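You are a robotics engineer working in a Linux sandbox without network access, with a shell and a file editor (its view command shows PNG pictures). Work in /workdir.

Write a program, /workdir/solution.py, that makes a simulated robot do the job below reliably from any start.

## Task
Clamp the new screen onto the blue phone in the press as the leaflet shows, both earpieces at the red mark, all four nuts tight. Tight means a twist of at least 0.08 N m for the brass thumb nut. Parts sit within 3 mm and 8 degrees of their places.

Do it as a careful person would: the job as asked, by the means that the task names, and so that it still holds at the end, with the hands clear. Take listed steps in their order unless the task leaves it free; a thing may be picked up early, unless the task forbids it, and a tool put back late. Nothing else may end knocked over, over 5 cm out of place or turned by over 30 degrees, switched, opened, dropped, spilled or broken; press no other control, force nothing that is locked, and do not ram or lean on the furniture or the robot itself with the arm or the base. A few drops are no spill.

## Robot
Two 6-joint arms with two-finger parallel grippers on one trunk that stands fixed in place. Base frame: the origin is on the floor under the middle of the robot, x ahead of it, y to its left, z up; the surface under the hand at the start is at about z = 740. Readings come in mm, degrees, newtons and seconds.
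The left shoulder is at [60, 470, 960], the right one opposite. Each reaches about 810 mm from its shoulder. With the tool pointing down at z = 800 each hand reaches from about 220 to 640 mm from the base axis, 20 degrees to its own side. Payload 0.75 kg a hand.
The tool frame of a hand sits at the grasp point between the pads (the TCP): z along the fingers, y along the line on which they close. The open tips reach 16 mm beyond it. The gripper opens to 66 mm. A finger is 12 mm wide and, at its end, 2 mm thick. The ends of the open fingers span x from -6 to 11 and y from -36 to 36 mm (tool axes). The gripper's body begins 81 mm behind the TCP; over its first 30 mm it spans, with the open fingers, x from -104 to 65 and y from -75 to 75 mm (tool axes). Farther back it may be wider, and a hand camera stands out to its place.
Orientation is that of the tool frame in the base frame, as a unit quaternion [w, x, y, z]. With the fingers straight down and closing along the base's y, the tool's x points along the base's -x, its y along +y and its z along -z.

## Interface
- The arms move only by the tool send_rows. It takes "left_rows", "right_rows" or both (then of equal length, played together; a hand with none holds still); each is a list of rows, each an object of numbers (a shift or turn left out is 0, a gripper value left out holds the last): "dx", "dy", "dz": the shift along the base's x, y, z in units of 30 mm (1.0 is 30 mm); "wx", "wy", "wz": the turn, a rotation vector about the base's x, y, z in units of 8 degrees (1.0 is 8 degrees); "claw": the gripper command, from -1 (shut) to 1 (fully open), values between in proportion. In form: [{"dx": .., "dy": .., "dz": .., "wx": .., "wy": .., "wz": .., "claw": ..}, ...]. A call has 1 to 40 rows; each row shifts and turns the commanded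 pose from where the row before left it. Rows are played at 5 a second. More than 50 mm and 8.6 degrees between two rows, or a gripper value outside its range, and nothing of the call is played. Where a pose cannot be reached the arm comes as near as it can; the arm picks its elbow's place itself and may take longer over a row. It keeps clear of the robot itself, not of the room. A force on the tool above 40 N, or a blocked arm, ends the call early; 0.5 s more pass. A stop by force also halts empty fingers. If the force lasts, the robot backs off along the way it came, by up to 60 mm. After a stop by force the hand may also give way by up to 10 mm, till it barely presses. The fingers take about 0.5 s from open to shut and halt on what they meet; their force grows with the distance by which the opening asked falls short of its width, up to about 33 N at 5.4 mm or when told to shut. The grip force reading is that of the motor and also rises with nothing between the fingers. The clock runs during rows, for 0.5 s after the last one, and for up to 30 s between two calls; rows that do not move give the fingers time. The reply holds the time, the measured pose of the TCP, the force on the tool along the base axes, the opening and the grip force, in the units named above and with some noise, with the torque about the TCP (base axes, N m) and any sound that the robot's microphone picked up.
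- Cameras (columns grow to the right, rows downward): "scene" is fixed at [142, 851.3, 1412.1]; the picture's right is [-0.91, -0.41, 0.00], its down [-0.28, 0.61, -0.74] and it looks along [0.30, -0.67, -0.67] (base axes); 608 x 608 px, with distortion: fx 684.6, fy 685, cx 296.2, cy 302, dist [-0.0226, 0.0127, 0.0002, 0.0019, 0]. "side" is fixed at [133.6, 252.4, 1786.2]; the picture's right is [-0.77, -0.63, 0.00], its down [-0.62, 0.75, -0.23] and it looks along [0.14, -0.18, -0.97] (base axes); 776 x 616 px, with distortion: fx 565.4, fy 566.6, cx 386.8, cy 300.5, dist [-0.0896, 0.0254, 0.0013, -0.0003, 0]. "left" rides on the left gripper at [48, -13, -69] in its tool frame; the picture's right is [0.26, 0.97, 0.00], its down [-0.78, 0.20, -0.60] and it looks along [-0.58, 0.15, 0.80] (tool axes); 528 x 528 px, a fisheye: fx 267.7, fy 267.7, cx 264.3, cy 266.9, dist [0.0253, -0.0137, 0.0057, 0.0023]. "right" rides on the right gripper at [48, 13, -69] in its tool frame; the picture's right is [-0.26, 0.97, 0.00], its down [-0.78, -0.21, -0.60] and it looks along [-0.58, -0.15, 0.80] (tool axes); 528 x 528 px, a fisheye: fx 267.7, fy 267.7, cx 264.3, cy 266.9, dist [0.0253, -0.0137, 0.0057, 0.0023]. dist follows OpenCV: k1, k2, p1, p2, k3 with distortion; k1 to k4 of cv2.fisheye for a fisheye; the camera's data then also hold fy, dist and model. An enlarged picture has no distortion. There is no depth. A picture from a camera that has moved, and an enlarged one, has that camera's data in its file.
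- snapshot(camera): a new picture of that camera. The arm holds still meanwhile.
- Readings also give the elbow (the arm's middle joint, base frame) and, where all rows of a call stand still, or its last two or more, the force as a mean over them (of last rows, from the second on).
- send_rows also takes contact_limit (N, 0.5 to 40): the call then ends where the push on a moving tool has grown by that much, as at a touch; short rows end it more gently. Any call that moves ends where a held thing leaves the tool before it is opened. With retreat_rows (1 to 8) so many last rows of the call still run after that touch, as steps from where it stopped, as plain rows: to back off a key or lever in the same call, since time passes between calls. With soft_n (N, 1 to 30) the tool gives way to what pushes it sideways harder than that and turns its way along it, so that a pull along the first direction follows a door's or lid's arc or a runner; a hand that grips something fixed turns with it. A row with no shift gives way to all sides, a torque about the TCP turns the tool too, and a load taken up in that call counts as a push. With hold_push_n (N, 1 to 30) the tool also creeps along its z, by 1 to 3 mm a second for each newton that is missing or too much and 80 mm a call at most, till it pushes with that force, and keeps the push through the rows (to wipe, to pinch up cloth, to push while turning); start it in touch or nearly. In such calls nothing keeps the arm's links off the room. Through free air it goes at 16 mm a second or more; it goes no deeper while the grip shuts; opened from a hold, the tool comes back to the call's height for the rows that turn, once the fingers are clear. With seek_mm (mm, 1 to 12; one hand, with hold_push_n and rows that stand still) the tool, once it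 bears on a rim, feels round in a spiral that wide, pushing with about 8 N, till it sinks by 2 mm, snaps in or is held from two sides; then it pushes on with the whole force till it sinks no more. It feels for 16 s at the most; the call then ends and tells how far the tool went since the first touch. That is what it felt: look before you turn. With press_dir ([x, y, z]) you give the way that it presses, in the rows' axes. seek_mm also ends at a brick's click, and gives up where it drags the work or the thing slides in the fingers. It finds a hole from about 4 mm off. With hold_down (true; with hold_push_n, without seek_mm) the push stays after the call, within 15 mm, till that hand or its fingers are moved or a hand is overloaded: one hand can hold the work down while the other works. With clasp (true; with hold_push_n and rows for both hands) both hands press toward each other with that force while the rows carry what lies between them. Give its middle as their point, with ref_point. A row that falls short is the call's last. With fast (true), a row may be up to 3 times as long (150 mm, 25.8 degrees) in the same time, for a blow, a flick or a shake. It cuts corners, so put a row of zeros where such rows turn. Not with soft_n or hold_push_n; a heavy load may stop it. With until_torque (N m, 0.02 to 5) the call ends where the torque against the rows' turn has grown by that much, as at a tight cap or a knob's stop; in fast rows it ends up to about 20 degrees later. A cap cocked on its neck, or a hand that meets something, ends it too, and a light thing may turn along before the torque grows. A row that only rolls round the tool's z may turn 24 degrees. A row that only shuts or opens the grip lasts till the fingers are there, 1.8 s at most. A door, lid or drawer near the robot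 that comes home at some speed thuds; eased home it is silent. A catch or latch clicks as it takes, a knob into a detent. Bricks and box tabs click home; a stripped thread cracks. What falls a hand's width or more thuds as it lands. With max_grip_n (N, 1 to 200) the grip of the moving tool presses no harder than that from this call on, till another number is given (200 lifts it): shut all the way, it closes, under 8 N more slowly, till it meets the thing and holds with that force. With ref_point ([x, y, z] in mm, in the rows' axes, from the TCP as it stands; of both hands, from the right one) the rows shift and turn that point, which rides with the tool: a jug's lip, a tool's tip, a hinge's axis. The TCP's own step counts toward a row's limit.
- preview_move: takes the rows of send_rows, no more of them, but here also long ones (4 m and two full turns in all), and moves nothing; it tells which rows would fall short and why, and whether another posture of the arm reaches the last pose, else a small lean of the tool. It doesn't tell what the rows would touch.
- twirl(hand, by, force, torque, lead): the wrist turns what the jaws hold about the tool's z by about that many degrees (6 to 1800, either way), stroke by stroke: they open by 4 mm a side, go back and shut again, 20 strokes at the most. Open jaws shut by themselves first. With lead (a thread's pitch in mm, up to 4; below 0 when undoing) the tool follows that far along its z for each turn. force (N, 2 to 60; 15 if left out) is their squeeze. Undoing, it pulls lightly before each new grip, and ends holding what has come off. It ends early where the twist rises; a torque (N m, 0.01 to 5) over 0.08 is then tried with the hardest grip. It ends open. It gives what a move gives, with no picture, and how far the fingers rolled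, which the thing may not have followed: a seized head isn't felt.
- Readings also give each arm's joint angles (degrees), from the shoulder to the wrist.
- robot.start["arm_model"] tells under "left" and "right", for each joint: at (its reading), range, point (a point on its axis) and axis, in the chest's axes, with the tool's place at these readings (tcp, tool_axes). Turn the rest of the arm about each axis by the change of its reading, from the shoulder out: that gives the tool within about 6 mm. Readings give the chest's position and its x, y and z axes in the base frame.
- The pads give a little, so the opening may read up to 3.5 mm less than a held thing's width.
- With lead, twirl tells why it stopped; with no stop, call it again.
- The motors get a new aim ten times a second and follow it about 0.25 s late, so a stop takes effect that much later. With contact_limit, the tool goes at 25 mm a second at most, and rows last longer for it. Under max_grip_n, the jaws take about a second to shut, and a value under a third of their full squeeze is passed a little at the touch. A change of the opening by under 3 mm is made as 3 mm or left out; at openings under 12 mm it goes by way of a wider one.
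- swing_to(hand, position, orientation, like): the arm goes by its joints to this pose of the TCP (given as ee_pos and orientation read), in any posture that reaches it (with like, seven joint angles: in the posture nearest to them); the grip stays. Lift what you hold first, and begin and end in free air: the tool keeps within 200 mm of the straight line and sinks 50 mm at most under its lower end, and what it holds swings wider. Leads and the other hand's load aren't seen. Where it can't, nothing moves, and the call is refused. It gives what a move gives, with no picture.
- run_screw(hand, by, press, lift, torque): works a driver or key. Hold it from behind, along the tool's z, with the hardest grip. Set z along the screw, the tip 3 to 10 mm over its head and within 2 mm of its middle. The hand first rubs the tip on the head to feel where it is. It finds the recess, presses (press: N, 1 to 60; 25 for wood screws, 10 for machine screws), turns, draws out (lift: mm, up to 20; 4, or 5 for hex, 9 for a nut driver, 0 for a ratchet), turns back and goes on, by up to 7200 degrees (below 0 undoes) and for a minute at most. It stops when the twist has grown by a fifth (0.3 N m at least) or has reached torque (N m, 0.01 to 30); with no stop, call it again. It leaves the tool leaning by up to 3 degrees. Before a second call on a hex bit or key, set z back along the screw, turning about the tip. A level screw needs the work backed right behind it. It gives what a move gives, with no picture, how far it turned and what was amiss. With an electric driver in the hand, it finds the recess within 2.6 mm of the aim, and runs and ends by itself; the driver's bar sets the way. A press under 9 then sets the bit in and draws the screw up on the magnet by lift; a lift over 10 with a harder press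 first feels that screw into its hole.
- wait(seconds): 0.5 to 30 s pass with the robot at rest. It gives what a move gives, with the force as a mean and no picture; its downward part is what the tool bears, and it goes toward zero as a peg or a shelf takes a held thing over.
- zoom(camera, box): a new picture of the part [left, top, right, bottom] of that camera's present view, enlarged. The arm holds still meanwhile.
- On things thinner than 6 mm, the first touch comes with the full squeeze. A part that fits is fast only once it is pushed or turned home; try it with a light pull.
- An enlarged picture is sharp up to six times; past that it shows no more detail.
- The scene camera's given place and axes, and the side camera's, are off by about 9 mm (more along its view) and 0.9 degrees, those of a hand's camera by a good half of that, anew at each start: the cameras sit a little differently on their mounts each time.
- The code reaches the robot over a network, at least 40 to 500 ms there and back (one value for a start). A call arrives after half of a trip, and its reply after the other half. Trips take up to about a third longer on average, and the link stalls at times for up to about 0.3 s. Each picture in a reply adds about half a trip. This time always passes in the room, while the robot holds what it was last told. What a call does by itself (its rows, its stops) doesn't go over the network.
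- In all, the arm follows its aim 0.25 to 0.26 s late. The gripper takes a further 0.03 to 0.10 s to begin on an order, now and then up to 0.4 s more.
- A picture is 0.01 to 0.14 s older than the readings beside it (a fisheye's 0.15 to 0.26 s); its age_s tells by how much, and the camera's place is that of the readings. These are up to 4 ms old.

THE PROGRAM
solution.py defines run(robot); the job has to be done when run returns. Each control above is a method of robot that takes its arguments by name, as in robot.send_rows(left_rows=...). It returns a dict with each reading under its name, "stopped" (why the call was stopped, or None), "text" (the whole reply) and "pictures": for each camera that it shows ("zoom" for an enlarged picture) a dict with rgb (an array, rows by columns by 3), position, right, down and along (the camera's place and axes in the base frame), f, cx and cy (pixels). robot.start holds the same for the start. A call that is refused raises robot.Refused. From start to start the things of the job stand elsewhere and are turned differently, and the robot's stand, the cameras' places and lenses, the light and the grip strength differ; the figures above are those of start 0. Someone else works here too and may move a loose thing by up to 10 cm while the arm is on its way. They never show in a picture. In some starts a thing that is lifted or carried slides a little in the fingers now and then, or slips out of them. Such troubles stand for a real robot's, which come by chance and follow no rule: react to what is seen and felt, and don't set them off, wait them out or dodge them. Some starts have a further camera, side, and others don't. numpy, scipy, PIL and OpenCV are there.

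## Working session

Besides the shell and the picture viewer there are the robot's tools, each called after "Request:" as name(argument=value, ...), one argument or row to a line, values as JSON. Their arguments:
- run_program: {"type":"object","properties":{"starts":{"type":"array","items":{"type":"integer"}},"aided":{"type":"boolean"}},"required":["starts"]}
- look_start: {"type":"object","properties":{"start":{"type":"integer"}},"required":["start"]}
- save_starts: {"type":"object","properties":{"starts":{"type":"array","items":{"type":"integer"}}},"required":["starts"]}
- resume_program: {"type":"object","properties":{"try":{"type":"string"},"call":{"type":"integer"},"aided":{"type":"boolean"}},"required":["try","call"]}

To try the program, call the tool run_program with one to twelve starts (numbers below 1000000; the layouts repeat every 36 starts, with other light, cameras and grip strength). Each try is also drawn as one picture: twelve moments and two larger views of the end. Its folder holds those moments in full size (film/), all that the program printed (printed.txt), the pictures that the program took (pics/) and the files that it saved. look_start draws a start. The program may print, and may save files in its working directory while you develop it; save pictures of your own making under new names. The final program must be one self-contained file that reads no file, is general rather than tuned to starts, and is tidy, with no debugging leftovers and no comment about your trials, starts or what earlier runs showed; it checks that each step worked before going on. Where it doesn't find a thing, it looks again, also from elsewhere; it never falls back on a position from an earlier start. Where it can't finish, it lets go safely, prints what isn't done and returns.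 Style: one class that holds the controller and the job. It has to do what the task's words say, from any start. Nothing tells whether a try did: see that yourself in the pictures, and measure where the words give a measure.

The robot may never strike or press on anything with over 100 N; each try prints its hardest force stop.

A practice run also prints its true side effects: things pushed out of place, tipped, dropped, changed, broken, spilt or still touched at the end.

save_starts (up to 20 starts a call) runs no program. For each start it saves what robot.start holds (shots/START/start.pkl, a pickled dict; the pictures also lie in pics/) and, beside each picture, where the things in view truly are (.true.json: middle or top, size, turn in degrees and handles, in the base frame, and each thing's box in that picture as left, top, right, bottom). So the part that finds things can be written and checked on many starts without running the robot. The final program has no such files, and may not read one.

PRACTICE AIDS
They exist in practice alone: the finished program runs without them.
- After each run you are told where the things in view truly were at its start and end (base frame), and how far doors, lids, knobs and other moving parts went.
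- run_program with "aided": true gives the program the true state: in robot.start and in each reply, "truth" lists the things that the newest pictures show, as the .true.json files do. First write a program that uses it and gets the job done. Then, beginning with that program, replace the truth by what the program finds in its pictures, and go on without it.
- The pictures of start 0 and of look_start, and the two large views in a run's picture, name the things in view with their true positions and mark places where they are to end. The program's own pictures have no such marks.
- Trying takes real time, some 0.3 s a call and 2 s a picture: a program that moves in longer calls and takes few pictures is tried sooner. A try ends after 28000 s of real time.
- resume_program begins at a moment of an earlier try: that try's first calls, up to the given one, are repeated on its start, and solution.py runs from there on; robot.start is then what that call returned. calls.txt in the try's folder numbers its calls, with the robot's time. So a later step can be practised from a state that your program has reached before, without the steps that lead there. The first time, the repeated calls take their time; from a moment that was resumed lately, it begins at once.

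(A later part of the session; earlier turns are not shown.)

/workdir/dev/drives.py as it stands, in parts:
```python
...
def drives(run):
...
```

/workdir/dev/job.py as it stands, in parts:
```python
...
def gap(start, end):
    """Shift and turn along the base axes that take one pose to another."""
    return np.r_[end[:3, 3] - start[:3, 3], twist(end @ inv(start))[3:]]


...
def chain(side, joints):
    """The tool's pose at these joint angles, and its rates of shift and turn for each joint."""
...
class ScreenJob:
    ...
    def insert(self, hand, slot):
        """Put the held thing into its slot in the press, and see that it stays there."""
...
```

```bash
cd /workdir; cat dev/drives.py; for s in 1 4 5 8 10 11 12 13 16 3 6 9; do echo "## $s"; grep -h -A4 "pull " runs/049_start$s/printed.txt | grep -v "^--\|SAVED\|  \[" | grep "pull\|stopped" | cut -c1-110 | sed 's/the \(left\|right\) arm was stopped: stopped in row//'; done | head -120
```

```text
import pickle,glob,sys,numpy as np
sys.path.insert(0,'/workdir/dev')
from job import *
np.set_printoptions(precision=2,suppress=True,linewidth=220)
def drives(run):
    out=[]
    for p in sorted(glob.glob(f'/workdir/runs/{run}*/drives.pkl')):
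        f=open(p,'rb')
        while True:
            try: out.append(dict(pickle.load(f),run=p.split('/')[-2]))
            except EOFError: break
    return out
## 1
== t247 pull left [460.42  50.93 177.13] -> [ 410.29   20.11 -170.4 ]
   pulled [-68.7 -31.5   2.8  -0.2  -0.2  11.2] 5.4 t270
== t303 pull right [ 406.15   10.93 -167.37] -> [ 389.22   13.95 -172.01]
   pulled [-18.6  -9.3   0.1  -0.7  -0.5  -4.7] 5.4 t311
== t1818 pull left [ 392.73    6.27 -174.43] -> [417.41  58.92 171.4 ]
 3 (left hand): the arm was blocked; the commanded pose is now the mea
== t1860 pull left [399.88  30.36 175.77] -> [427.63  54.79 168.33]
   pulled [32.7 33.6  1.9  0.4  0.1 -3.4] 20.0 t1871
## 4
== t261 pull left [467.67  51.98  -9.54] -> [417.92  63.14 -28.09]
   pulled [-59.8  25.    1.1   0.3   0.2 -17.2] 5.3 t281
== t309 pull left [417.98  64.04 -27.57] -> [386.91  13.14 -15.66]
   pulled [-23.6 -63.9   2.3  -0.2  -0.6  11.3] 5.3 t331
== t1828 pull left [386.99  10.21 -14.5 ] -> [414.52  34.47  -6.68]
   pulled [30.2 29.6  1.7  0.3  0.1  6.5] 19.4 t1841
== t1863 pull left [416.07  35.66  -6.82] -> [443.6   59.98 -14.53]
 4 (left hand): the arm was blocked; the commanded pose is now the mea
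## 5
== t306 pull right [502.42  -6.88   1.7 ] -> [453.07   0.94 -17.2 ]
   pulled [-63.4   0.2   1.3  -0.6  -0.5 -15.1] 5.5 t327
== t358 pull left [459.43   2.58 -18.84] -> [410.73  10.24   0.63]
   pulled [-71.5   1.6   3.2  -0.1  -0.1  19.1] 5.5 t382
== t415 pull right [408.04  13.26   4.08] -> [394.43   9.03  -2.33]
   pulled [-14.6 -15.4  -0.8  -0.3  -0.7  -6.8] 5.5 t422
== t2136 pull right [399.7    3.49  -3.55] -> [459.98 -19.07  -8.  ]
 3 (right hand): the force on the tool passed its limit at 40 N (the 
== t2175 pull right [426.29  -7.32  -6.74] -> [491.14  -8.37  -8.77]
 4 (right hand): the force on the tool passed its limit at 40 N (the 
== t2215 pull right [432.35  -4.82  -7.66] -> [497.17  -6.01  -9.95]
 4 (right hand): the force on the tool passed its limit at 40 N (the 
== t2256 pull left [435.73  -3.51  -8.01] -> [475.62  -4.24  -9.41]
 4 (left hand): the force on the tool passed its limit at 40 N (the re
== t2305 pull right [446.94  -6.35  -7.24] -> [486.85  -7.01  -8.51]
 3 (right hand): the force on the tool passed its limit at 40 N (the 
== t2341 pull right [446.88  -6.43  -7.25] -> [486.79  -7.09  -8.52]
 4 (right hand): the force on the tool passed its limit at 40 N (the 
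== t2382 pull right [447.45  -6.16  -7.24] -> [487.36  -6.82  -8.52]
 3 (right hand): the force on the tool passed its limit at 40 N (the 
== t2430 pull left [449.81  -4.89  -7.68] -> [468.09   1.51 -10.11]
   pulled [19.9 11.2  1.1  0.2  0.2 -1. ] 19.5 t2444
## 8
== t298 pull left [467.59  -1.09  -7.33] -> [436.37   4.51   3.89]
   pulled [-38.5  -1.2   0.8  -0.1   0.1   9.1] 5.5 t309
== t340 pull right [439.92   4.4    6.35] -> [424.49   1.68   0.62]
   pulled [-26.6  -1.1  -0.1  -0.5   0.   -5.2] 5.5 t347
== t2920 pull left [420.66  -1.24  -2.82] -> [439.06   5.34  -4.88]
 3 (left hand): the force on the tool passed its limit at 40 N (the re
## 10
== t270 pull left [422.16  51.94   1.95] -> [395.91  22.29  -0.69]
   pulled [-36.7 -36.1   0.9  -0.5   0.2  -3.9] 5.5 t282
== t1733 pull left [388.03  14.94  -2.55] -> [395.49  31.09  -7.02]
   pulled [ 1.1 19.4  2.1  0.5  1.1 -4.9] 19.3 t1743
## 11
== t307 pull left [436.55  54.72  -4.26] -> [409.47  25.51  -2.63]
   pulled [-39.1 -38.3   4.    0.2  -0.   -0.2] 5.6 t321
== t1942 pull left [399.45  15.78  -0.82] -> [407.16  32.     3.51]
 2 (left hand): the arm was blocked; the commanded pose is now the mea
== t1986 pull left [400.31  22.36   2.42] -> [400.52  39.91   7.12]
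   pulled [-3.8 21.2  1.8 -0.1  0.1  4.8] 19.6 t1993
== t2018 pull left [397.74  38.54   9.09] -> [405.66  54.9    5.02]
   pulled [-0.6 18.1  1.6  0.3  0.9 -4.5] 19.6 t2028
== t2057 pull left [396.63  52.28   2.84] -> [410.62  39.99   6.39]
   pulled [ 11.  -15.   -0.5  -0.2  -0.2   2.4] 19.6 t2064
== t2088 pull left [406.44  40.49   6.95] -> [406.64  58.04   2.26]
   pulled [-6.8 18.6  1.9 -0.4  0.3 -5.3] 19.6 t2094
== t2120 pull left [399.89  53.33   0.06] -> [413.98  40.97   3.45]
 4 (left hand): the force on the tool passed its limit at 40 N (the re
## 12
== t214 pull right [431.49  17.01   2.05] -> [399.27  11.04  -8.52]
   pulled [-39.    0.9   0.2   0.2  -0.   -8.2] 5.3 t227
## 13
== t297 pull right [540.62 -19.98  -0.52] -> [491.82  10.62 -14.14]
 1 (right hand): the held thing left the tool; the commanded pose is 
== t334 pull right [541.06 -20.15  -0.06] -> [492.09  10.49 -13.52]
 4 (right hand): the arm was blocked; the commanded pose is now the m
== t380 pull right [524.87  -9.74  -5.21] -> [469.23 -19.73 -19.98]
   pulled [-66.9  -1.1   3.8   0.5  -0.4 -14.3] 5.4 t403
== t439 pull left [472.14 -18.26 -23.57] -> [423.78  -6.54  -4.55]
   pulled [-58.3  24.8   2.5   0.6   0.2  16.5] 5.5 t461
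== t488 pull left [429.03 -10.59  -2.8 ] -> [397.53   8.55   4.38]
   pulled [-41.7  16.3   2.4   0.   -0.3   6.6] 5.4 t503
== t2510 pull right [396.82   9.37   9.47] -> [456.49 -11.7    2.16]
 5 (right hand): the arm was blocked; the commanded pose is now the m
== t2558 pull right [445.5  -14.17   3.37] -> [510.47 -13.64   4.38]
 3 (right hand): the force on the tool passed its limit at 40 N (the 
== t2596 pull right [445.02 -14.55   3.42] -> [485.   -14.28   2.89]
 3 (right hand): the force on the tool passed its limit at 40 N (the 
== t2639 pull right [450.01 -12.94   3.71] -> [486.73 -25.94   8.13]
   pulled [ 36.2 -19.9   1.7   0.1  -0.6   0.6] 19.6 t2650
== t2680 pull left [485.46 -29.55   7.47] -> [513.99  -4.43   1.41]
 2 (left hand): the arm was blocked; the commanded pose is now the mea
== t2723 pull left [485.43 -29.33   7.12] -> [513.94  -4.23   1.02]
 3 (left hand): the arm was blocked; the commanded pose is now the mea
== t2789 pull right [486.12 -25.32   5.28] -> [523.18 -11.56   2.3 ]
 2 (right hand): the force on the tool passed its limit at 40 N (the 
== t2829 pull right [492.19 -21.07   4.43] -> [510.72 -14.2    2.93]
 3 (right hand): the force on the tool passed its limit at 40 N (the 
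== t2868 pull right [494.21 -18.55   3.81] -> [508.17 -30.81   7.42]
 2 (right hand): the arm was blocked; the commanded pose is now the m
== t2922 pull left [495.12 -20.14   4.64] -> [502.87  -3.88   0.4 ]
 2 (left hand): the arm was blocked; the commanded pose is now the mea
== t2967 pull right [492.85 -14.69   1.5 ] -> [506.89 -27.01   4.98]
   pulled [ 16.4 -18.2   1.3  -0.4   0.1   1.8] 19.6 t2979
## 16
== t225 pull left [504.23 104.7    2.21] -> [477.57 134.14   0.06]
   pulled [-25.   29.9   2.4  -0.1   0.1  -1.6] 5.3 t236
== t261 pull left [484.53 135.17  -0.02] -> [468.95 137.88  -5.6 ]
   pulled [-21.8   2.9   0.4   0.3  -0.1  -5.4] 5.3 t267
== t2205 pull left [447.33 160.25  14.62] -> [492.35 120.67   2.27]
 4 (left hand): the force on the tool passed its limit at 40 N (the re
== t2246 pull left [449.29 158.59  13.3 ] -> [494.46 118.94   1.15]
 4 (left hand): the force on the tool passed its limit at 40 N (the re
== t2284 pull left [455.09 153.46  11.76] -> [479.37 100.99  -2.82]
 3 (left hand): the force on the tool passed its limit at 40 N (the re
== t2318 pull left [455.17 153.23  11.74] -> [479.46 100.76  -2.83]
 4 (left hand): the force on the tool passed its limit at 40 N (the re
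== t2360 pull left [462.41 142.82   6.81] -> [476.77 110.58  16.02]
 3 (left hand): the force on the tool passed its limit at 40 N (the re
== t2407 pull left [468.31 132.94  10.81] -> [482.   120.82  14.77]
```

```bash
cd /workdir; ls runs/049_start5 | head -80 | tr '\n' ' '; grep -n "2136\.\|2137\.\|2138\.\|2139\." runs/049_start5/calls.txt | cut -c1-400 | head; tail -3 runs/049_start5/calls.txt | cut -c1-300
```

```text
c1062.pkl c114.pkl c1174.pkl c1281.pkl c1306.pkl c131.pkl c1330.pkl c1356.pkl c1382.pkl c1408.pkl c1433.pkl c1464.pkl c161.pkl c197.pkl c221.pkl c248.pkl c278.pkl c311.pkl c338.pkl c364.pkl c384.pkl c424.pkl c448.pkl c473.pkl c500.pkl c533.pkl c565.pkl c596.pkl c620.pkl c698.pkl c715.pkl c75.pkl c756.pkl c775.pkl c805.pkl c932.pkl c95.pkl calls.txt drives.pkl film film.png fits pics printed.txt solution.py 1291:1291 2136.5 s send_rows
1292:1292 2137.8 s send_rows
1293:1293 2138.9 s send_rows
1495 2453.0 s snapshot
1496 2457.8 s swing_to
1497 2461.4 s send_rows
```

```bash
cd /workdir; cat > /tmp/p.py <<'E'
import sys;sys.path.insert(0,'/workdir/dev')
from drives import *
run=sys.argv[1];t0,t1=map(float,sys.argv[2:4])
for d in drives(run):
    if d['run']==run and t0<=d['t']<=t1 and 'pull' in d['who']:
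        s=d['side']
        A=chain(s,d['aim'])[0];B=chain(s,d['after'])[0];G=chain(s,d['goal'])[0]
        print(f"{d['t']:.0f} lead(j)",(d['aim']-d['after']).round(1),'lead',gap(B,A).round(0),'toGoal',gap(B,G).round(1),'at',B[:3,3].round(0), d['after'].round(0))
E
python3 /tmp/p.py 049_start5 2136 2222; echo; python3 /tmp/p.py 049_start5 306 328
```

```text
2138 lead(j) [-1.6 -0.6 -1.5 -0.  -0.2  0.4] lead [20. -4. 15.  2. -1. -2.] toGoal [ 6.1 -2.   0.9  0.5 -0.5 -0.7] at [430.  -3. 804.] [ 48.  52.  58.  12.  60. 137.]
2139 lead(j) [-2.2 -2.  -0.8 -0.4 -0.5  0.3] lead [26. -8. 26.  2. -2. -2.] toGoal [ 5.7 -1.9  1.7  0.  -0.6 -0.5] at [430.  -3. 803.] [ 48.  52.  58.  12.  59. 137.]
2140 lead(j) [-2.6 -1.4 -1.4 -0.8 -1.4  0.5] lead [34. -9. 23.  2. -3. -3.] toGoal [ 5.4 -1.9  0.9  0.3 -0.9 -0.5] at [430.  -3. 804.] [ 48.  52.  57.  12.  60. 137.]
2142 lead(j) [-4.5 -0.5 -2.2 -1.3 -1.8  0.4] lead [ 52. -22.  18.   2.  -4.  -5.] toGoal [11.7 -4.7  1.3  0.4 -1.3 -1. ] at [431.  -3. 804.] [ 48.  53.  57.  12.  60. 137.]
2143 lead(j) [-5.7 -2.  -2.1 -1.7 -2.4  0.4] lead [ 66. -28.  35.   3.  -6.  -6.] toGoal [11.5 -4.6  1.2  0.4 -1.3 -1. ] at [431.  -3. 804.] [ 48.  53.  57.  12.  60. 137.]
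2145 lead(j) [-4.4 -2.1 -1.3 -1.6 -1.4  0.2] lead [ 49. -25.  30.   2.  -4.  -4.] toGoal [-13.3   8.7   0.6  -0.5   0.2   1.9] at [456. -16. 804.] [ 46.  53.  57.  12.  59. 138.]
2147 lead(j) [-0.  -1.2 -0.8 -0.1  0.4  0.1] lead [ 4.  4. 17.  1. -1. -0.] toGoal [ 0.1 -0.2  0.1 -0.2  0.1  0.1] at [455. -15. 804.] [ 46.  53.  55.  12.  60. 137.]
2176 lead(j) [-1.4 -0.6 -1.3 -0.4 -0.8 -0.3] lead [19. -1. 14.  2. -2. -1.] toGoal [ 6.8 -0.2  2.2  1.  -1.3 -0.5] at [397.  -1. 805.] [ 51.  48.  66.  11.  56. -37.]
2178 lead(j) [-1.9 -2.1 -0.1 -0.6 -2.1 -0.1] lead [25. -3. 23.  3. -3. -2.] toGoal [ 6.6 -0.3  2.3  0.9 -1.2 -0.6] at [397.  -1. 805.] [ 51.  48.  66.  11.  55. -37.]
2179 lead(j) [-2.4 -2.  -0.5 -0.8 -2.2  0.3] lead [31. -5. 25.  3. -4. -3.] toGoal [ 6.6 -0.2  2.5  0.6 -0.9 -0.5] at [397.  -1. 804.] [ 51.  47.  67.  11.  55. -37.]
2180 lead(j) [-2.9 -2.1 -1.6 -0.9 -2.4  0.2] lead [40. -4. 32.  4. -5. -3.] toGoal [ 6.  -0.6  2.2  0.5 -0.7 -0.5] at [397.  -1. 805.] [ 51.  47.  67.  11.  54. -37.]
2181 lead(j) [-3.5 -2.  -1.9 -1.  -2.6  0.3] lead [46. -7. 34.  4. -5. -4.] toGoal [ 6.  -0.6  2.1  0.4 -0.6 -0.4] at [397.  -1. 805.] [ 51.  47.  67.  11.  54. -37.]
2182 lead(j) [-4.  -1.4 -2.1 -1.2 -2.7  0.2] lead [ 51. -10.  28.   4.  -5.  -4.] toGoal [ 5.6 -0.8  2.1  0.3 -0.6 -0.4] at [398.  -1. 805.] [ 51.  47.  67.  11.  54. -37.]
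2185 lead(j) [-0.  -0.8 -0.8  0.   0.4 -0.1] lead [ 3.  4. 13.  1. -1.  0.] toGoal [ 0.5  0.1 -1.4 -0.2  0.1  0.1] at [402.   0. 806.] [ 51.  48.  66.  11.  54. -37.]
2216 lead(j) [-1.4 -0.3 -1.8 -0.1 -0.1 -0.4] lead [19. -1. 13.  2. -2. -1.] toGoal [ 6.2 -0.6  2.2  0.7 -0.8 -0.5] at [403.  -4. 803.] [ 51.  48.  66.  11.  55. 143.]
2218 lead(j) [-1.9 -1.6 -0.7 -0.5 -1.1 -0.1] lead [24. -4. 21.  2. -3. -2.] toGoal [ 6.  -0.7  2.1  0.5 -0.9 -0.5] at [403.  -4. 803.] [ 51.  48.  66.  11.  55. 143.]
2219 lead(j) [-2.4 -1.7 -0.8 -0.9 -1.4  0.4] lead [30. -7. 23.  2. -3. -3.] toGoal [ 6.  -0.7  2.4  0.4 -1.  -0.5] at [403.  -4. 803.] [ 51.  48.  66.  11.  55. 142.]
2220 lead(j) [-2.8 -1.8 -1.8 -1.1 -1.9  0.4] lead [39. -5. 30.  3. -4. -3.] toGoal [ 5.9 -0.7  2.3  0.4 -0.9 -0.5] at [403.  -4. 803.] [ 51.  48.  66.  11.  55. 143.]
2221 lead(j) [-3.3 -1.9 -1.8 -1.3 -2.2  0.3] lead [44. -8. 31.  4. -5. -3.] toGoal [ 5.8 -0.8  2.4  0.4 -0.8 -0.5] at [403.  -4. 803.] [ 51.  48.  66.  11.  54. 143.]

307 lead(j) [ 1.4 -2.8  0.2  0.1  0.4  0.1] lead [-6. 16. 29.  2. -2.  1.] toGoal [-2.2  4.1  1.9  0.5  0.9 -0.1] at [528. -54. 775.] [41. 54. 61.  2. 43. -5.]
308 lead(j) [ 2.8 -2.7 -0.1  0.7  0.2  0.2] lead [-16.  29.  29.   2.  -1.   2.] toGoal [-1.5 10.2  2.   1.3  0.9 -0.3] at [520. -60. 774.] [42. 53. 64.  0. 42. -2.]
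310 lead(j) [ 3.5 -0.7 -1.4  1.4 -0.  -0.3] lead [-21.  36.  16.   2.  -1.   3.] toGoal [-0.8 10.2  2.   1.2 -0.   0.1] at [519. -60. 775.] [42. 53. 63.  1. 43. -2.]
312 lead(j) [ 5.4 -2.8 -0.2  0.7 -0.   0.6] lead [-36.  49.  31.   3.  -2.   5.] toGoal [-4.6 10.1  1.6  0.8  0.6  0. ] at [515. -60. 775.] [42. 52. 66. -1. 41.  1.]
313 lead(j) [ 6.2 -0.8 -1.6  1.7  0.2  0.2] lead [-43.  57.  18.   3.  -0.   5.] toGoal [-2.5  9.4  1.6  1.   0.3  0.2] at [513. -59. 775.] [42. 52. 66. -1. 41.  2.]
315 lead(j) [ 7.3 -2.6 -0.9  1.5 -0.2  0.4] lead [-51.  65.  33.   4.  -1.   6.] toGoal [ 3.   5.   1.9  1.3  0.6 -1. ] at [500. -55. 774.] [44. 51. 68. -3. 40.  5.]
316 lead(j) [ 5.4 -0.7 -2.   1.9 -0.7  0.1] lead [-36.  53.  20.   4.  -1.   4.] toGoal [13.2 -4.6  1.8  1.1 -0.5 -1.4] at [490. -45. 775.] [45. 51. 67. -2. 41.  6.]
317 lead(j) [ 5.1 -2.9 -0.5  0.8 -0.6  0.3] lead [-33.  48.  35.   4.  -2.   4.] toGoal [ 8.  -5.2  1.8  0.4  0.3 -1.3] at [488. -44. 774.] [46. 50. 69. -4. 39. 10.]
319 lead(j) [ 3.7 -1.1 -1.5  1.5 -0.5 -0.1] lead [-22.  39.  21.   3.  -1.   3.] toGoal [ 9.2 -5.6  1.5  0.4  0.  -1. ] at [487. -44. 775.] [46. 50. 69. -3. 40. 10.]
320 lead(j) [ 3.7 -3.2 -0.3  0.6 -0.2  0.4] lead [-22.  36.  36.   3.  -2.   3.] toGoal [ 5.6 -4.4  1.6  0.2  0.7 -1.4] at [483. -45. 774.] [46. 49. 71. -5. 38. 14.]
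321 lead(j) [ 2.6 -1.4 -1.4  0.8 -0.   0.2] lead [-13.  29.  23.   3.  -1.   2.] toGoal [ 8.1 -4.   1.5  0.2 -0.1 -0.9] at [481. -46. 775.] [46. 49. 71. -5. 39. 14.]
323 lead(j) [ 3.2 -3.6  0.2  0.  -0.5  0.6] lead [-18.  32.  37.   3.  -2.   3.] toGoal [ 4.8 -2.7  1.5  0.7  0.4 -1.3] at [477. -47. 774.] [47. 49. 72. -7. 39. 18.]
324 lead(j) [ 1.9 -2.  -0.9  0.8 -0.4  0.2] lead [-8. 24. 26.  3. -2.  1.] toGoal [ 5.8 -2.2  1.3  0.6  0.1 -0.9] at [475. -47. 775.] [47. 48. 72. -7. 39. 18.]
325 lead(j) [ 2.9 -3.4 -0.4  0.  -0.1  0.9] lead [-14.  29.  38.   3.  -2.   2.] toGoal [ 4.8  0.2  1.   0.8  0.6 -1.6] at [469. -50. 775.] [48. 47. 74. -9. 38. 22.]
327 lead(j) [ 0.  -1.1 -0.7 -0.3 -0.   0.1] lead [ 5.  6. 16.  1. -1.  0.] toGoal [ 0.4  0.3  0.2 -0.1 -0.2  0.1] at [469. -50. 775.] [48. 47. 75. -9. 38. 22.]
```

```bash
cd /workdir; cat dev/fits.py; grep -v '^\s*$' runs/049_start6/printed.txt | grep -n -A32 "screen" | sed -n 1,40p | cut -c1-170; python3 dev/fits.py 049_start6 55-60
```

```text
import sys,glob,cv2,numpy as np
run=glob.glob(f'/workdir/runs/{sys.argv[1]}*')[0];F=sorted(glob.glob(run+'/fits/*.jpg'))
if len(sys.argv)>2:
    N=[]
    for a in sys.argv[2].split(','):
        N+=list(range(int(a.split('-')[0]),int(a.split('-')[-1])+1))
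    F=[f'{run}/fits/{n:03d}.jpg' for n in N]
ims=[cv2.imread(f) for f in F];ims=[i for i in ims if i is not None];n=len(ims);cols=min(n,2) if n<=4 else 3 if n<=6 else 4 if n<=12 else 5;size=min(792,1700//cols)
ims=[cv2.resize(i,(size,size),interpolation=cv2.INTER_AREA) for i in ims]
while len(ims)%cols: ims.append(np.zeros_like(ims[0]))
cv2.imwrite('/tmp/a.png',np.vstack([np.hstack(ims[i:i+cols]) for i in range(0,len(ims),cols)]))
17:== t288 screen R x-0 (-6.5, 180, 28, 0) cost 144 from [ 601. -102.  752.  -10.] to [ 405. -300.  180.]
18:  [7] t306 locate screen 0.99/355 [-0.7 -0.8 -1.2 -0.1  0.1  0. ]
19-   shut 57.2 12.7
20:  [8] t315 check_hold screen 0.99/332 [ 0.2 -1.1  0.7 -0.6 -0.2  0.1]
21-SAVED c165 t 328.2 call 165
22-  [9] t335 locate press 0.54/176 [-0.4  0.7 -0.3 -0.1  0.2 -0.2]
23-   shut 5.5 21.7
24-== t347 pull right [531.53  48.66   0.39] -> [477.6   38.72 -15.67]
25-the right arm was stopped: stopped in row 4 (right hand): the held thing left the tool; the commanded pose is now the measured one; looking again
26-   sight True [520.55  42.12  -5.41]
27-SAVED c190 t 366.9 call 190
28-  [10] t380 locate press 0.72/204 [ 0.4 -0.2  0.3  0.5  0.1 -0.1]
29-   shut 5.5 22.2
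30-== t390 pull left [520.55  42.12  -5.41] -> [469.4   11.26   6.16]
31-the left arm was stopped: stopped in row 3 (left hand): the force on the tool passed its limit at 40 N (the readings are from after the stop); the commanded pose is no
32-   sight True [479.3   16.49   6.86]
33-SAVED c225 t 418.4 call 225
34-  [11] t431 locate press 0.61/214 [-0.7  1.3  0.3 -0.   0.1  0.1]
35-   shut 5.5 22.1
36-== t443 pull right [479.3   16.49   6.86] -> [434.37  29.64 -13.84]
37-   pulled [-66.8  27.9   1.7   0.1  -0.5 -19.3] 5.5 t463
38-   sight True [432.97  32.54 -18.71]
39-SAVED c262 t 469.3 call 262
40-  [12] t483 locate press 0.64/244 [ 0.7  0.3 -0.9  0.4 -0.3  0. ]
41-   shut 5.5 21.9
42-== t490 pull left [432.97  32.54 -18.71] -> [403.68  -5.45   1.27]
43-   pulled [-49.9 -46.2   3.7  -1.    0.6   5.2] 5.5 t498
44-   sight True [401.7   -1.65   6.6 ]
45-SAVED c286 t 507.3 call 286
46-== t507 corner stop L x4 (7, 180, 0, 0) cost 13 from [488. 276. 740.  90.] slot [-70. -38.   0.   0.]
47-  [13] t520 locate corner 0.99/166 [ 0.2 -0.6  1.3 -0.  -0.4 -0.7]
48-   shut 29.0 21.9
49-  [14] t528 check_hold corner 0.93/89 [ 0.3  0.4  0.4 -0.1 -0.7  0. ]
50-  [15] t535 check_hold corner 0.98/94 [ 0.2  0.1  0.1  0.3 -0.3  0.2]
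51-  [16] t535 aim_at press 0.65/103 [ 0.2  0.6 -0.6 -0.2 -0.3 -0. ]
52-     settle  [ 0.4  0.3 17.3 -0.3  0.  -0.3] [-8. 15.  2.]
--
139:== t813 screen R x1 (0, 180, 0, 0) cost 47 from [ 405. -300.  740.  180.] slot [ 0.  0. 12.  0.]
140:  [56] t824 locate screen 1.00/360 [ 0.2 -0.3 -1.1 -0.1 -0.   0.6]
141-   shut 57.2 12.8
```

View /tmp/a.png

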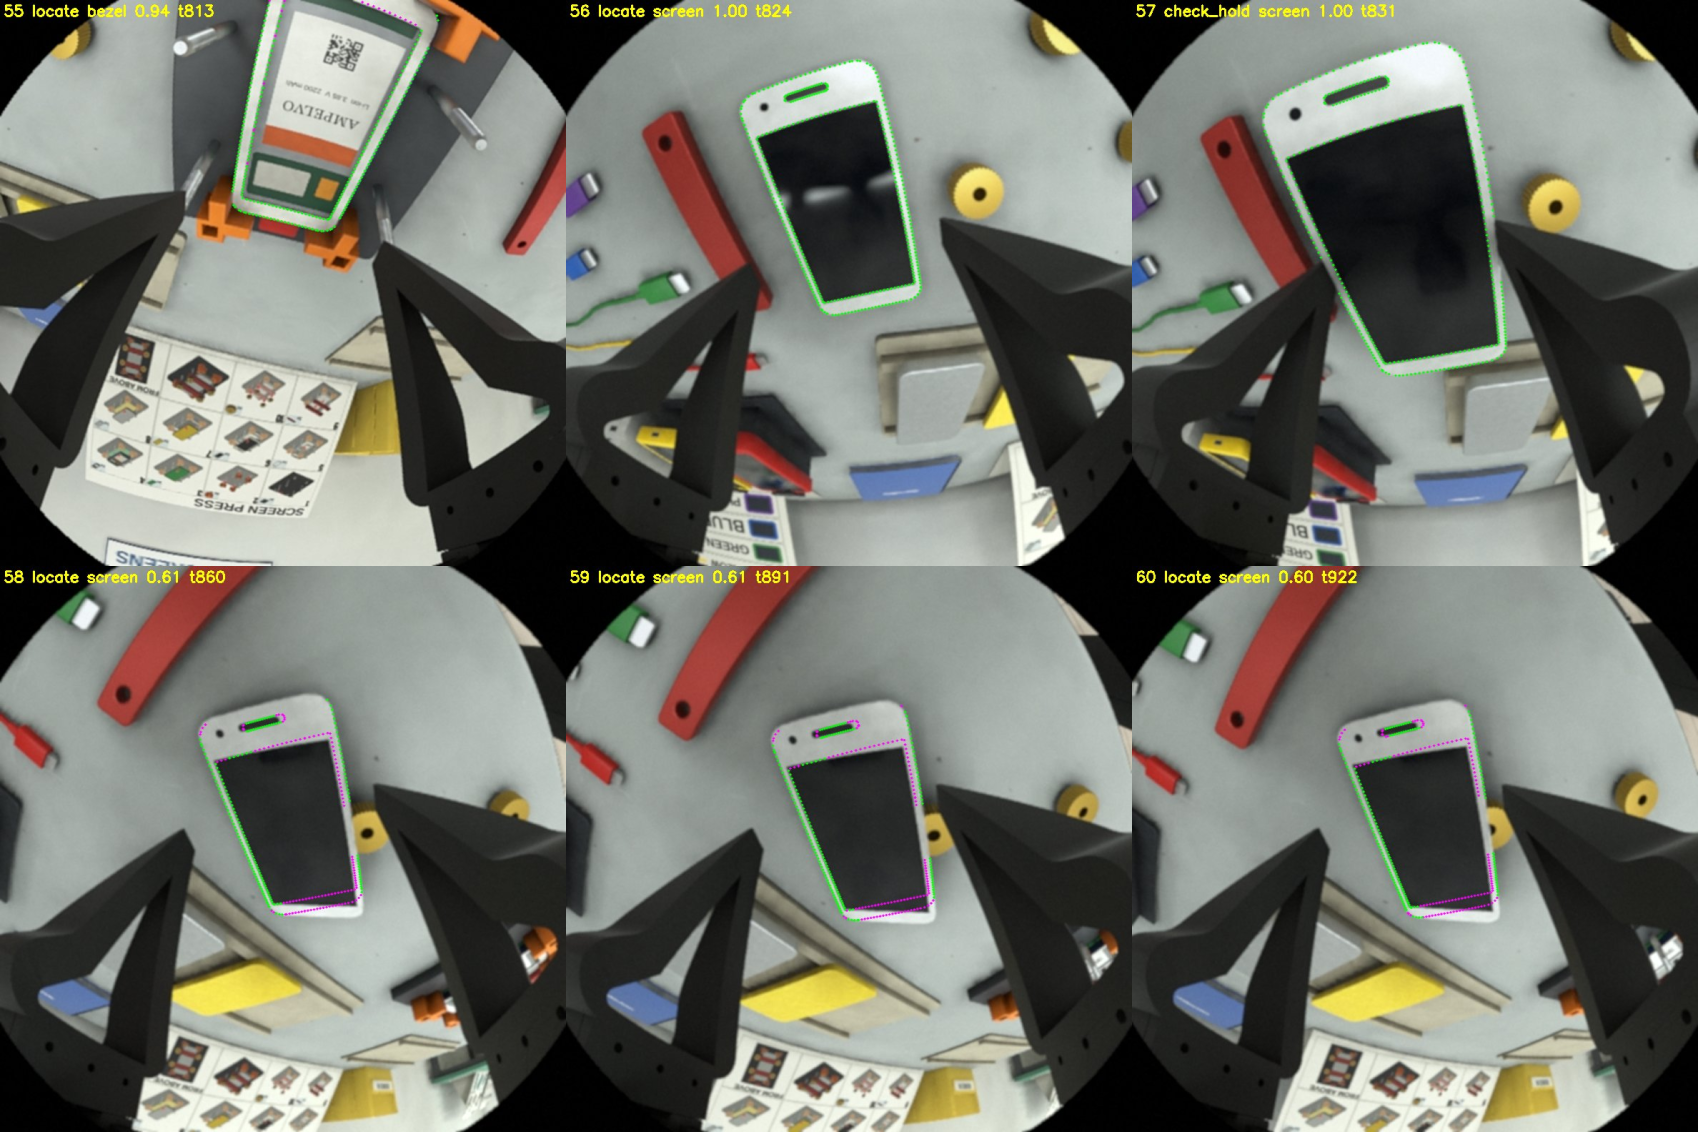

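```bash
cd /workdir; grep -v '^\s*$' runs/049_start8/printed.txt | awk '/t1110 thumb/,/t1316 thumb/' | cut -c1-150; echo; grep -v '^\s*$' runs/049_start8/printed.txt | awk '/^== t2[01].. thumb/,/tighten/' | cut -c1-150 | head -40; python3 dev/fits.py 049_start8 108-113
```

```text
== t1110 thumb nut L x0 (3, 270, 0, 0) cost 13 from [270.   0. 740.   0.] slot [30. 44. 48.  0.]
  [106] t1123 locate thumb  1.00/89 [ 0.9 -0.8  1.4 -0.1 -0.1 -2.3]
   shut 22.5 27.9
  [107] t1133 check_hold thumb  0.94/60 [ 0.2  0.2  0.8 -0.1 -0.   1.2]
  [108] t1138 check_hold thumb  0.70/48 [-0.   0.5  1.  -0.1 -0.1  1.2]
  [109] t1138 check_hold thumb  0.72/45 [ 0.3  3.9  5.   3.9 -3.8  0.2]
  [110] t1138 aim_at press 0.97/39 [-0.8  0.1  0.3 -0.3  0.3  0.1]
     settle  [ 0.1  0.   5.7 -0.3  0.   0.2] [ 6. -7. -4.]
     lower   [ 1.9 -1.3  3.8 -0.6 -0.4  0.1] [-1.  2.  7.]
     wiggle  [ 0.5  0.7  0.6 -0.1  0.3  0.2] [ 7. -8.  7.]
     wiggle  [ 0.5  0.7  0.6 -0.1  0.2  0.2] [-8. 11.  6.]
  [111] t1158 check_hold thumb  0.86/48 [ 0.1  1.   0.2 -0.  -0.2 -0.2]
     settle  [-0.3  0.1  6.6 -0.4  0.1  0.2] [ 4. -6.  3.]
     lower   [ 2.5 -1.5  4.1 -0.8 -0.7  0.2] [-2.  2.  6.]
     wiggle  [ 0.8  1.   1.9 -0.2  0.1  0.1] [ 3. -3.  5.]
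  [112] t1172 check_hold thumb  0.78/54 [-0.2  1.3  0.3 -0.1 -0.  -0.1]
     settle  [-0.2 -0.5  8.5 -0.4  0.3  0.2] [ 7. -8. -5.]
     lower   [-1.2 -0.8  4.7 -0.5  0.4  0.2] [-15.  16.   5.]
     wiggle  [-0.3 -2.3  3.6 -0.6 -0.2 -0.1] [-10.  11.   5.]
  [113] t1184 check_hold thumb  0.86/48 [ 0.4 -0.6 -0.2  0.2 -0.1 -0.1]
     settle  [-0.2  0.7  7.9 -0.3 -0.3 -0.3] [-17.  18.   0.]
     lower   [ 3.1 -2.7  7.1 -1.2 -1.  -0.2] [ 3. -3.  3.]
     wiggle  [-1.   0.7  3.  -0.4  0.2 -0.1] [-3.  4.  2.]
  [114] t1197 check_hold thumb  0.87/50 [-0.  -0.1 -0.2  0.1 -0.1 -0.2]
     settle  [ 2.1 -3.1 13.2 -1.4 -1.  -4.2] [ 7. -7.  2.]
     lower   [ 3.5 -4.6  4.8 -1.7 -1.3 -4.2] [ 3. -4.  4.]
     wiggle  [ 0.5  1.4  0.6 -0.2 -0.2 -4.1] [ 4. -6.  4.]
     wiggle  [ 0.4  1.4  0.6 -0.2 -0.2 -4.1] [-9. 12.  2.]
  [115] t1224 check_hold thumb  0.85/48 [-0.1  0.6 -0.1  0.  -0.1  0.2]
     settle  [ 2.2 -1.   5.7 -0.6 -0.9  3.7] [-5.  6. -0.]
     lower   [ 4.2 -3.8  5.7 -1.4 -1.4  3.8] [-1.  0.  2.]
     wiggle  [ 0.3 -0.5  4.  -0.3 -0.2  3.8] [-5.  5.  3.]
  [116] t1246 check_hold thumb  0.74/44 [-0.2  0.1  0.1  0.   0.   0. ]
  [117] t1246 check_hold thumb  0.73/45 [ 0.2  0.8  1.   0.6 -1.8  2.2]
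     settle  [-0.3  1.1  8.3 -0.4 -0.5  4.8] [-12.  15.   0.]
     lower   [ 1.5 -0.7  7.2 -0.8 -0.9  4.8] [-2.  3.  2.]
     wiggle  [ 0.1  1.6  2.6 -0.3 -0.4  4.9] [-2.  3.  1.]
  [118] t1266 check_hold thumb  0.79/54 [ 0.2  0.9 -0.2 -0.2  0.   0.2]
     settle  [ 1.7 -3.2 16.4 -1.3 -0.4 -4.4] [-5.  4. -4.]
     lower   [ 1.4 -3.8  4.3 -1.1 -0.3 -4.4] [-8. 10.  3.]
     wiggle  [-0.4  1.   3.4  0.1  0.5 -4.3] [-14.  16.   2.]
  [119] t1289 check_hold thumb  0.85/58 [-0.1  0.2  0.4 -0.1  0.1  0. ]
the thumb nut does not go on; looking again
   sight True [420.8   -1.31  -2.97]
   found thumb nut [271.4   4.  740.    0.    0.   -0.4] 1.0
SAVED c770 t 1316.5 call 770
== t1316 thumb nut L x0 (3, 270, 0, 0) cost 14 from [271.   4. 740.  -0.] slot [30. 44. 48.  0.]

== t2119 thumb nut L x0 (3, 270, 0, 0) cost 13 from [265.  21. 740.   0.] slot [30. 44. 48.  0.]
  [174] t2126 locate thumb  0.98/87 [-1.2 -0.2  0.8 -0.1 -0.  -4.3]
   shut 22.5 27.9
  [175] t2136 check_hold thumb  0.95/64 [ 0.1  1.1  0.9 -0.2 -0.1 -0.5]
  [176] t2141 check_hold thumb  0.69/47 [-0.1  0.1  0.3 -0.1  0.1  0.2]
  [177] t2141 check_hold thumb  0.46/40 [  3.8 -13.4  -9.  -28.4  -5.7   1.2]
  [178] t2141 aim_at press 0.96/45 [-2.1  1.   0.4 -0.6  0.4  0.2]
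     settle  [ 0.3 -0.1  7.3 -0.5  0.2  0.3] [ 12. -13.  -3.]
     lower   [-1.  -1.2  2.5 -0.7  0.5  0.1] [ 1. -0.  7.]
     wiggle  [ 0.4 -2.4  2.3 -0.7 -0.   0. ] [-8.  9.  5.]
  [179] t2154 check_hold thumb  0.77/52 [ 0.  -0.1  0.1 -0.1  0.1  0.3]
     settle  [-0.6 -0.3  7.1 -0.3  0.3  0.1] [ 3. -3. -5.]
     lower   [ 0.1  0.9 -0.6 -0.1  0.5  0.3] [-10.  13.   4.]
     wiggle  [ 0.1  0.9 -0.6  0.   0.6  0.3] [ 4. -5.  6.]
  [180] t2166 check_hold thumb  0.78/53 [ 0.1  1.1  0.7 -0.1 -0.   0.3]
     settle  [ 0.3 -0.6  8.  -0.6  0.1 -2.1] [ 4. -4.  4.]
     lower   [ 1.  -1.6  3.2 -0.5  0.1 -2.1] [ 2. -2.  5.]
     wiggle  [-0.7 -0.4  3.2 -0.2  0.4 -2. ] [-10.  12.   5.]
  [181] t2178 check_hold thumb  0.85/57 [-0.  -0.  -0.  -0.1 -0.   0.3]
     settle  [ 0.7  0.8  7.4 -0.2 -0.2  0. ] [ 8. -7. -4.]
     lower   [ 1.2 -1.4  3.  -0.5 -0.2  0. ] [-14.  14.   3.]
     wiggle  [0.3 1.2 0.2 0.2 0.2 0. ] [-12.  15.   3.]
     wiggle  [0.3 1.2 0.2 0.2 0.2 0. ] [-11.  11.   6.]
  [182] t2196 check_hold thumb  0.84/57 [-0.   1.  -0.  -0.1  0.  -0.1]
     settle  [-0.6  0.3  6.5  0.   0.1  0.1] [ 3. -3.  3.]
     lower   [-0.1  1.5  0.2  0.2  0.2  0.2] [-13.  14.   4.]
     wiggle  [-0.   1.5  0.2  0.3  0.2  0.2] [ 4. -4.  7.]
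  [183] t2205 check_hold thumb  0.80/56 [-0.1  0.7  0.1  0.  -0.  -0.2]
     settle  [ 2.4 -2.1  9.2 -0.9 -0.5 -4.2] [ 5. -5.  3.]
     lower   [ 5.  -4.2  4.  -1.3 -1.1 -4.2] [-2.  3.  3.]
     wiggle  [-0.   1.3  1.2  0.   0.5 -4. ] [-2.  4.  4.]
     wiggle  [-0.1  1.   0.6 -0.   0.5 -4.2] [-11.  13.   3.]
  [184] t2233 check_hold thumb  0.88/59 [ 0.1  1.  -0.4 -0.1  0.   0.1]
     settle  [-0.6  1.   6.7 -0.4 -0.2  1.3] [-10.  12.   0.]
     lower   [ 0.2  0.3  2.8 -0.5 -0.4  1.3] [-2.  2.  3.]
     wiggle  [ 0.3  0.5  0.  -0.6 -0.2  1.8] [ 2. -3.  6.]
     wiggle  [ 0.4  0.5  0.  -0.6 -0.2  1.8] [ 6. -6.  7.]
  [185] t2253 check_hold thumb  0.81/54 [ 0.1  1.  -0.4  0.   0.1 -0.2]
  [186] t2257 locate thumb  0.88/80 [ 0.3  1.6 -0.5 -0.   0.  -2.3]
SAVED c1382 t 2257.3 call 1382
```

View /tmp/a.png

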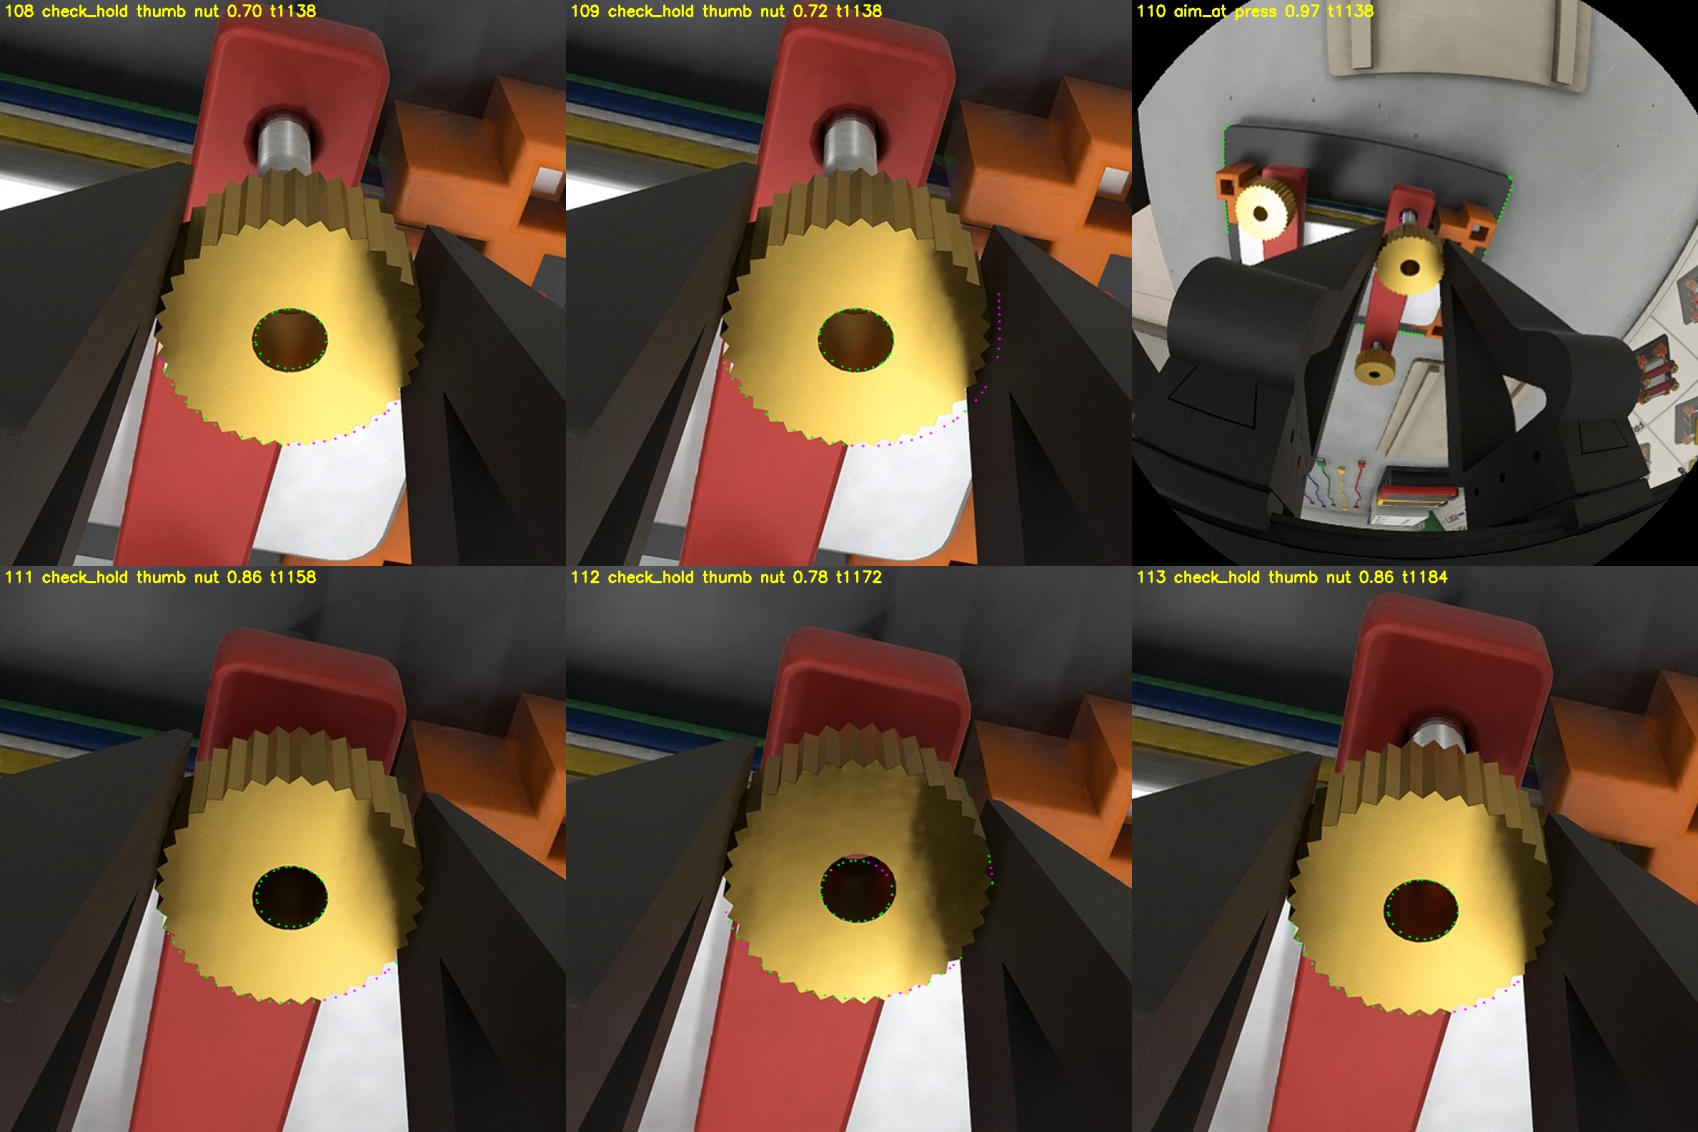

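```bash
cd /workdir; cat > dev/ins.py <<'E'
import sys,glob,re,numpy as np
from collections import defaultdict
R=defaultdict(list)
for f in sorted(glob.glob(f'/workdir/runs/{sys.argv[1]}*/printed.txt')):
    txt=[l.rstrip() for l in open(f) if l.strip()];cur=None
    for l in txt:
        if l.startswith('=='):
            cur=None
            if ' slot ' in l:
                name=re.match(r'== t\d+ (.*?) [LR] ',l).group(1);cur=dict(run=f.split('start')[1].split('/')[0],head=l,lower=0,wig=0,checks=0,fail=None,last=None,hits=None,loc=None);R[name].append(cur)
        elif cur:
            if l.startswith('     lower'): cur['lower']+=1
            if l.startswith('     wiggle'): cur['wig']+=1
            if l.startswith('     '): cur['last']=l[12:].split(']')[0]+']'
            if 'aim_at' in l: cur['hits']=l.split('/')[1].split()[0]
            if 'locate' in l and cur['last']: cur['loc']=l.split(None,4)[4]
            if 'looking again' in l: cur['fail']=l[:50]
for k,v in R.items():
    print('##',k,len(v),'attempts',np.bincount([c['lower'] for c in v]),'wiggles',np.bincount([c['wig'] for c in v]))
    if len(sys.argv)>2 and sys.argv[2] in k:
        for c in v: print(c['run'],c['head'].split(k)[1].split('cost')[0],c['lower'],c['wig'],c['hits'],c['last'],c['loc'],c['fail'] or '')
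E
python3 dev/ins.py 049 screen; grep -v '^\s*$' runs/049_start13/printed.txt | awk '/t876 screen/,/t978 screen/' | cut -c1-150
```

```text
## corner stop 51 attempts [ 3 41  7] wiggles [ 3 27 18  3]
## green pad 12 attempts [ 0 12] wiggles [10  1  1]
## phone 14 attempts [ 2 12] wiggles [14]
## bezel 12 attempts [ 0 12] wiggles [12]
## screen 16 attempts [ 2 14] wiggles [12  0  0  0  0  4]
1  L x1 (0, 180, 0, 0)  1 0 191  [-0.7 -1.1 -0.9  0.3  0.1  0. ] 0.80/266 [-0.7 -0.7 -0.5 -0.  -0.6  0.1] 
10  R x1 (-6.5, 180, 0, 0)  1 0 169  [-0.3 -0.9  8.3  0.4 -0.2 -0.1] 1.00/340 [ 0.  -0.8 -1.2 -0.1  0.1 -0.2] 
11  R x4 (-6.5, 0, -7, 0)  1 0 116  [-0.3  0.3  7.1 -0.1  0.1  0.2] 1.00/334 [-0.7  0.2 -0.9 -0.2 -0.1  0. ] 
12  R x-1 (-6.5, 0, 0, 0)  1 0 172  [ 0.2 -0.9  7.   0.2  0.2 -0.1] 1.00/329 [ 0.3 -0.7 -1.4  0.1  0.  -0.1] 
13  R x22 (-6.5, 0, -28, 0)  1 5 70  [ 0.2  0.3  6.9 -0.  -4.2  0.3] None the screen does not go between the stops; looking 
13  R x22 (-6.5, 0, -28, 0)  1 5 79  [ 0.   0.6  7.6  0.3 -3.5  0.7] None the screen does not go between the stops; looking 
13  R x22 (-6.5, 0, -28, 0)  1 5 85  [ 0.4  0.8  7.4  0.3 -3.6  0.8] None the screen does not go between the stops; looking 
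13  R x22 (-6.5, 0, -28, 0)  1 5 76  [ 0.3  0.1  8.   0.4 -3.4  0.9] None the screen does not go between the stops; looking 
13  R x22 (-6.5, 0, -28, 0)  1 0 78  [ 0.4 -0.2  8.1 -0.  -0.1 -0.2] 1.00/259 [-0.9 -0.7  1.1 -0.1  0.   0.2] 
16  L x4 (0, 0, -7, 0)  1 0 126  [-1.1  0.7 -0.5  0.   0.   0. ] 1.00/335 [-0.4 -0.3 -0.7 -0.1 -0.2  0.3] 
4  R x10 (-6.5, 0, -14, 0)  1 0 108  [-0.4 -0.3  7.5  0.4  0.   0.1] 0.97/312 [-0.5  0.2 -0.4 -0.  -0.2  0.2] 
5  R x10 (-6.5, 0, -14, 0)  1 0 119  [0.  0.4 7.5 0.  0.1 0.1] 1.00/337 [-1.2  0.1 -0.6 -0.   0.1 -0.6] 
6  R x1 (0, 180, 0, 0)  0 0 None None None the right arm was stopped: stopped in row 8 (right
6  R x1 (0, 180, 0, 0)  0 0 None None None the fingers have missed the screen; looking again
8  R x1 (-6.5, 180, 0, 0)  1 0 159  [-0.7 -1.2  7.2  0.1 -0.  -0. ] 1.00/329 [ 0.1  0.  -1.   0.  -0.3 -0.1] 
9  L x10 (0, 0, -14, 0)  1 0 116  [ 1.2  0.2 -0.6  0.   0.2  0.2] 1.00/323 [ 1.  -0.2 -0.6 -0.2 -0.3  0.3] 
## yellow pad 10 attempts [ 0 10] wiggles [10]
## pressure plate 10 attempts [ 0 10] wiggles [9 1]
## clamp bar 38 attempts [19 18  0  1] wiggles [19 15  3  0  1]
## thumb nut 46 attempts [ 5 31  3  0  0  1  0  1  5] wiggles [ 5 23 10  1  0  0  0  1  1  0  3  1  0  1]
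== t876 screen R x22 (-6.5, 0, -28, 0) cost 111 from [ 626. -169.  752.  -16.] slot [ 0.  0. 12.  0.]
  [56] t892 locate screen 1.00/299 [-0.5 -0.3 -1.1 -0.2  0.1  0. ]
   shut 57.1 13.3
  [57] t905 check_hold screen 0.99/260 [ 0.3  1.1  0.1 -0.5  0.1  0.6]
  [58] t912 check_hold screen 0.94/245 [-0.  -0.   0.1 -0.   0.1  0. ]
  [59] t912 aim_at press 0.64/70 [ 1.3  3.  -1.4 -0.3  0.2 -0.2]
     settle  [-0.   8.8 24.4 11.8 -0.5 -0.1] [-1. -1.  4.]
     steer   [-1.1 -2.2 11.4  5.1  0.4 -0.1] [ -7. -13.   3.]
     settle  [-0.2 -0.  11.4  4.9 -0.1  0.1] [2. 2. 1.]
     lower   [ 0.8  0.6 10.7  4.9 -0.5  0.4] [-2. -1.  7.]
     steer   [ 0.5 -0.1  8.7  0.4 -0.3 -0.1] [ -8. -15.   8.]
  [60] t932 check_hold screen 1.00/262 [-0.1 -0.  -0.4 -0.  -1.5 -0. ]
     wiggle  [ 1.   0.3  7.6 -0.1 -1.8 -0.2] [1. 4. 8.]
  [61] t936 check_hold screen 1.00/263 [ 0.  -0.1 -0.6 -0.1 -2.1  0.1]
     wiggle  [ 1.3  0.3  7.2  0.  -3.6  0.1] [2. 3. 7.]
  [62] t941 check_hold screen 1.00/263 [ 0.  -0.  -0.2 -0.  -0.8  0. ]
     wiggle  [ 0.9  0.2  7.3 -0.  -4.2 -0.1] [ -5. -12.   7.]
  [63] t945 check_hold screen 1.00/263 [-0.   0.  -0.  -0.  -0.1  0. ]
     wiggle  [ 1.   0.2  7.2  0.  -4.1  0.1] [-3. -9.  6.]
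  [64] t950 check_hold screen 1.00/262 [-0.   0.  -0.1  0.  -0.3 -0. ]
     wiggle  [ 0.2  0.3  6.9 -0.  -4.2  0.3] [-3. -7.  8.]
the screen does not go between the stops; looking again
   sight True [396.37   8.49   9.46]
   found screen [ 627.7 -168.2  750.3   -0.7   -0.2  -15.1] 0.97
SAVED c562 t 977.8 call 562
== t978 screen R x22 (-6.5, 0, -28, 0) cost 113 from [ 628. -168.  750.  -15.] slot [ 0.  0. 12.  0.]
```

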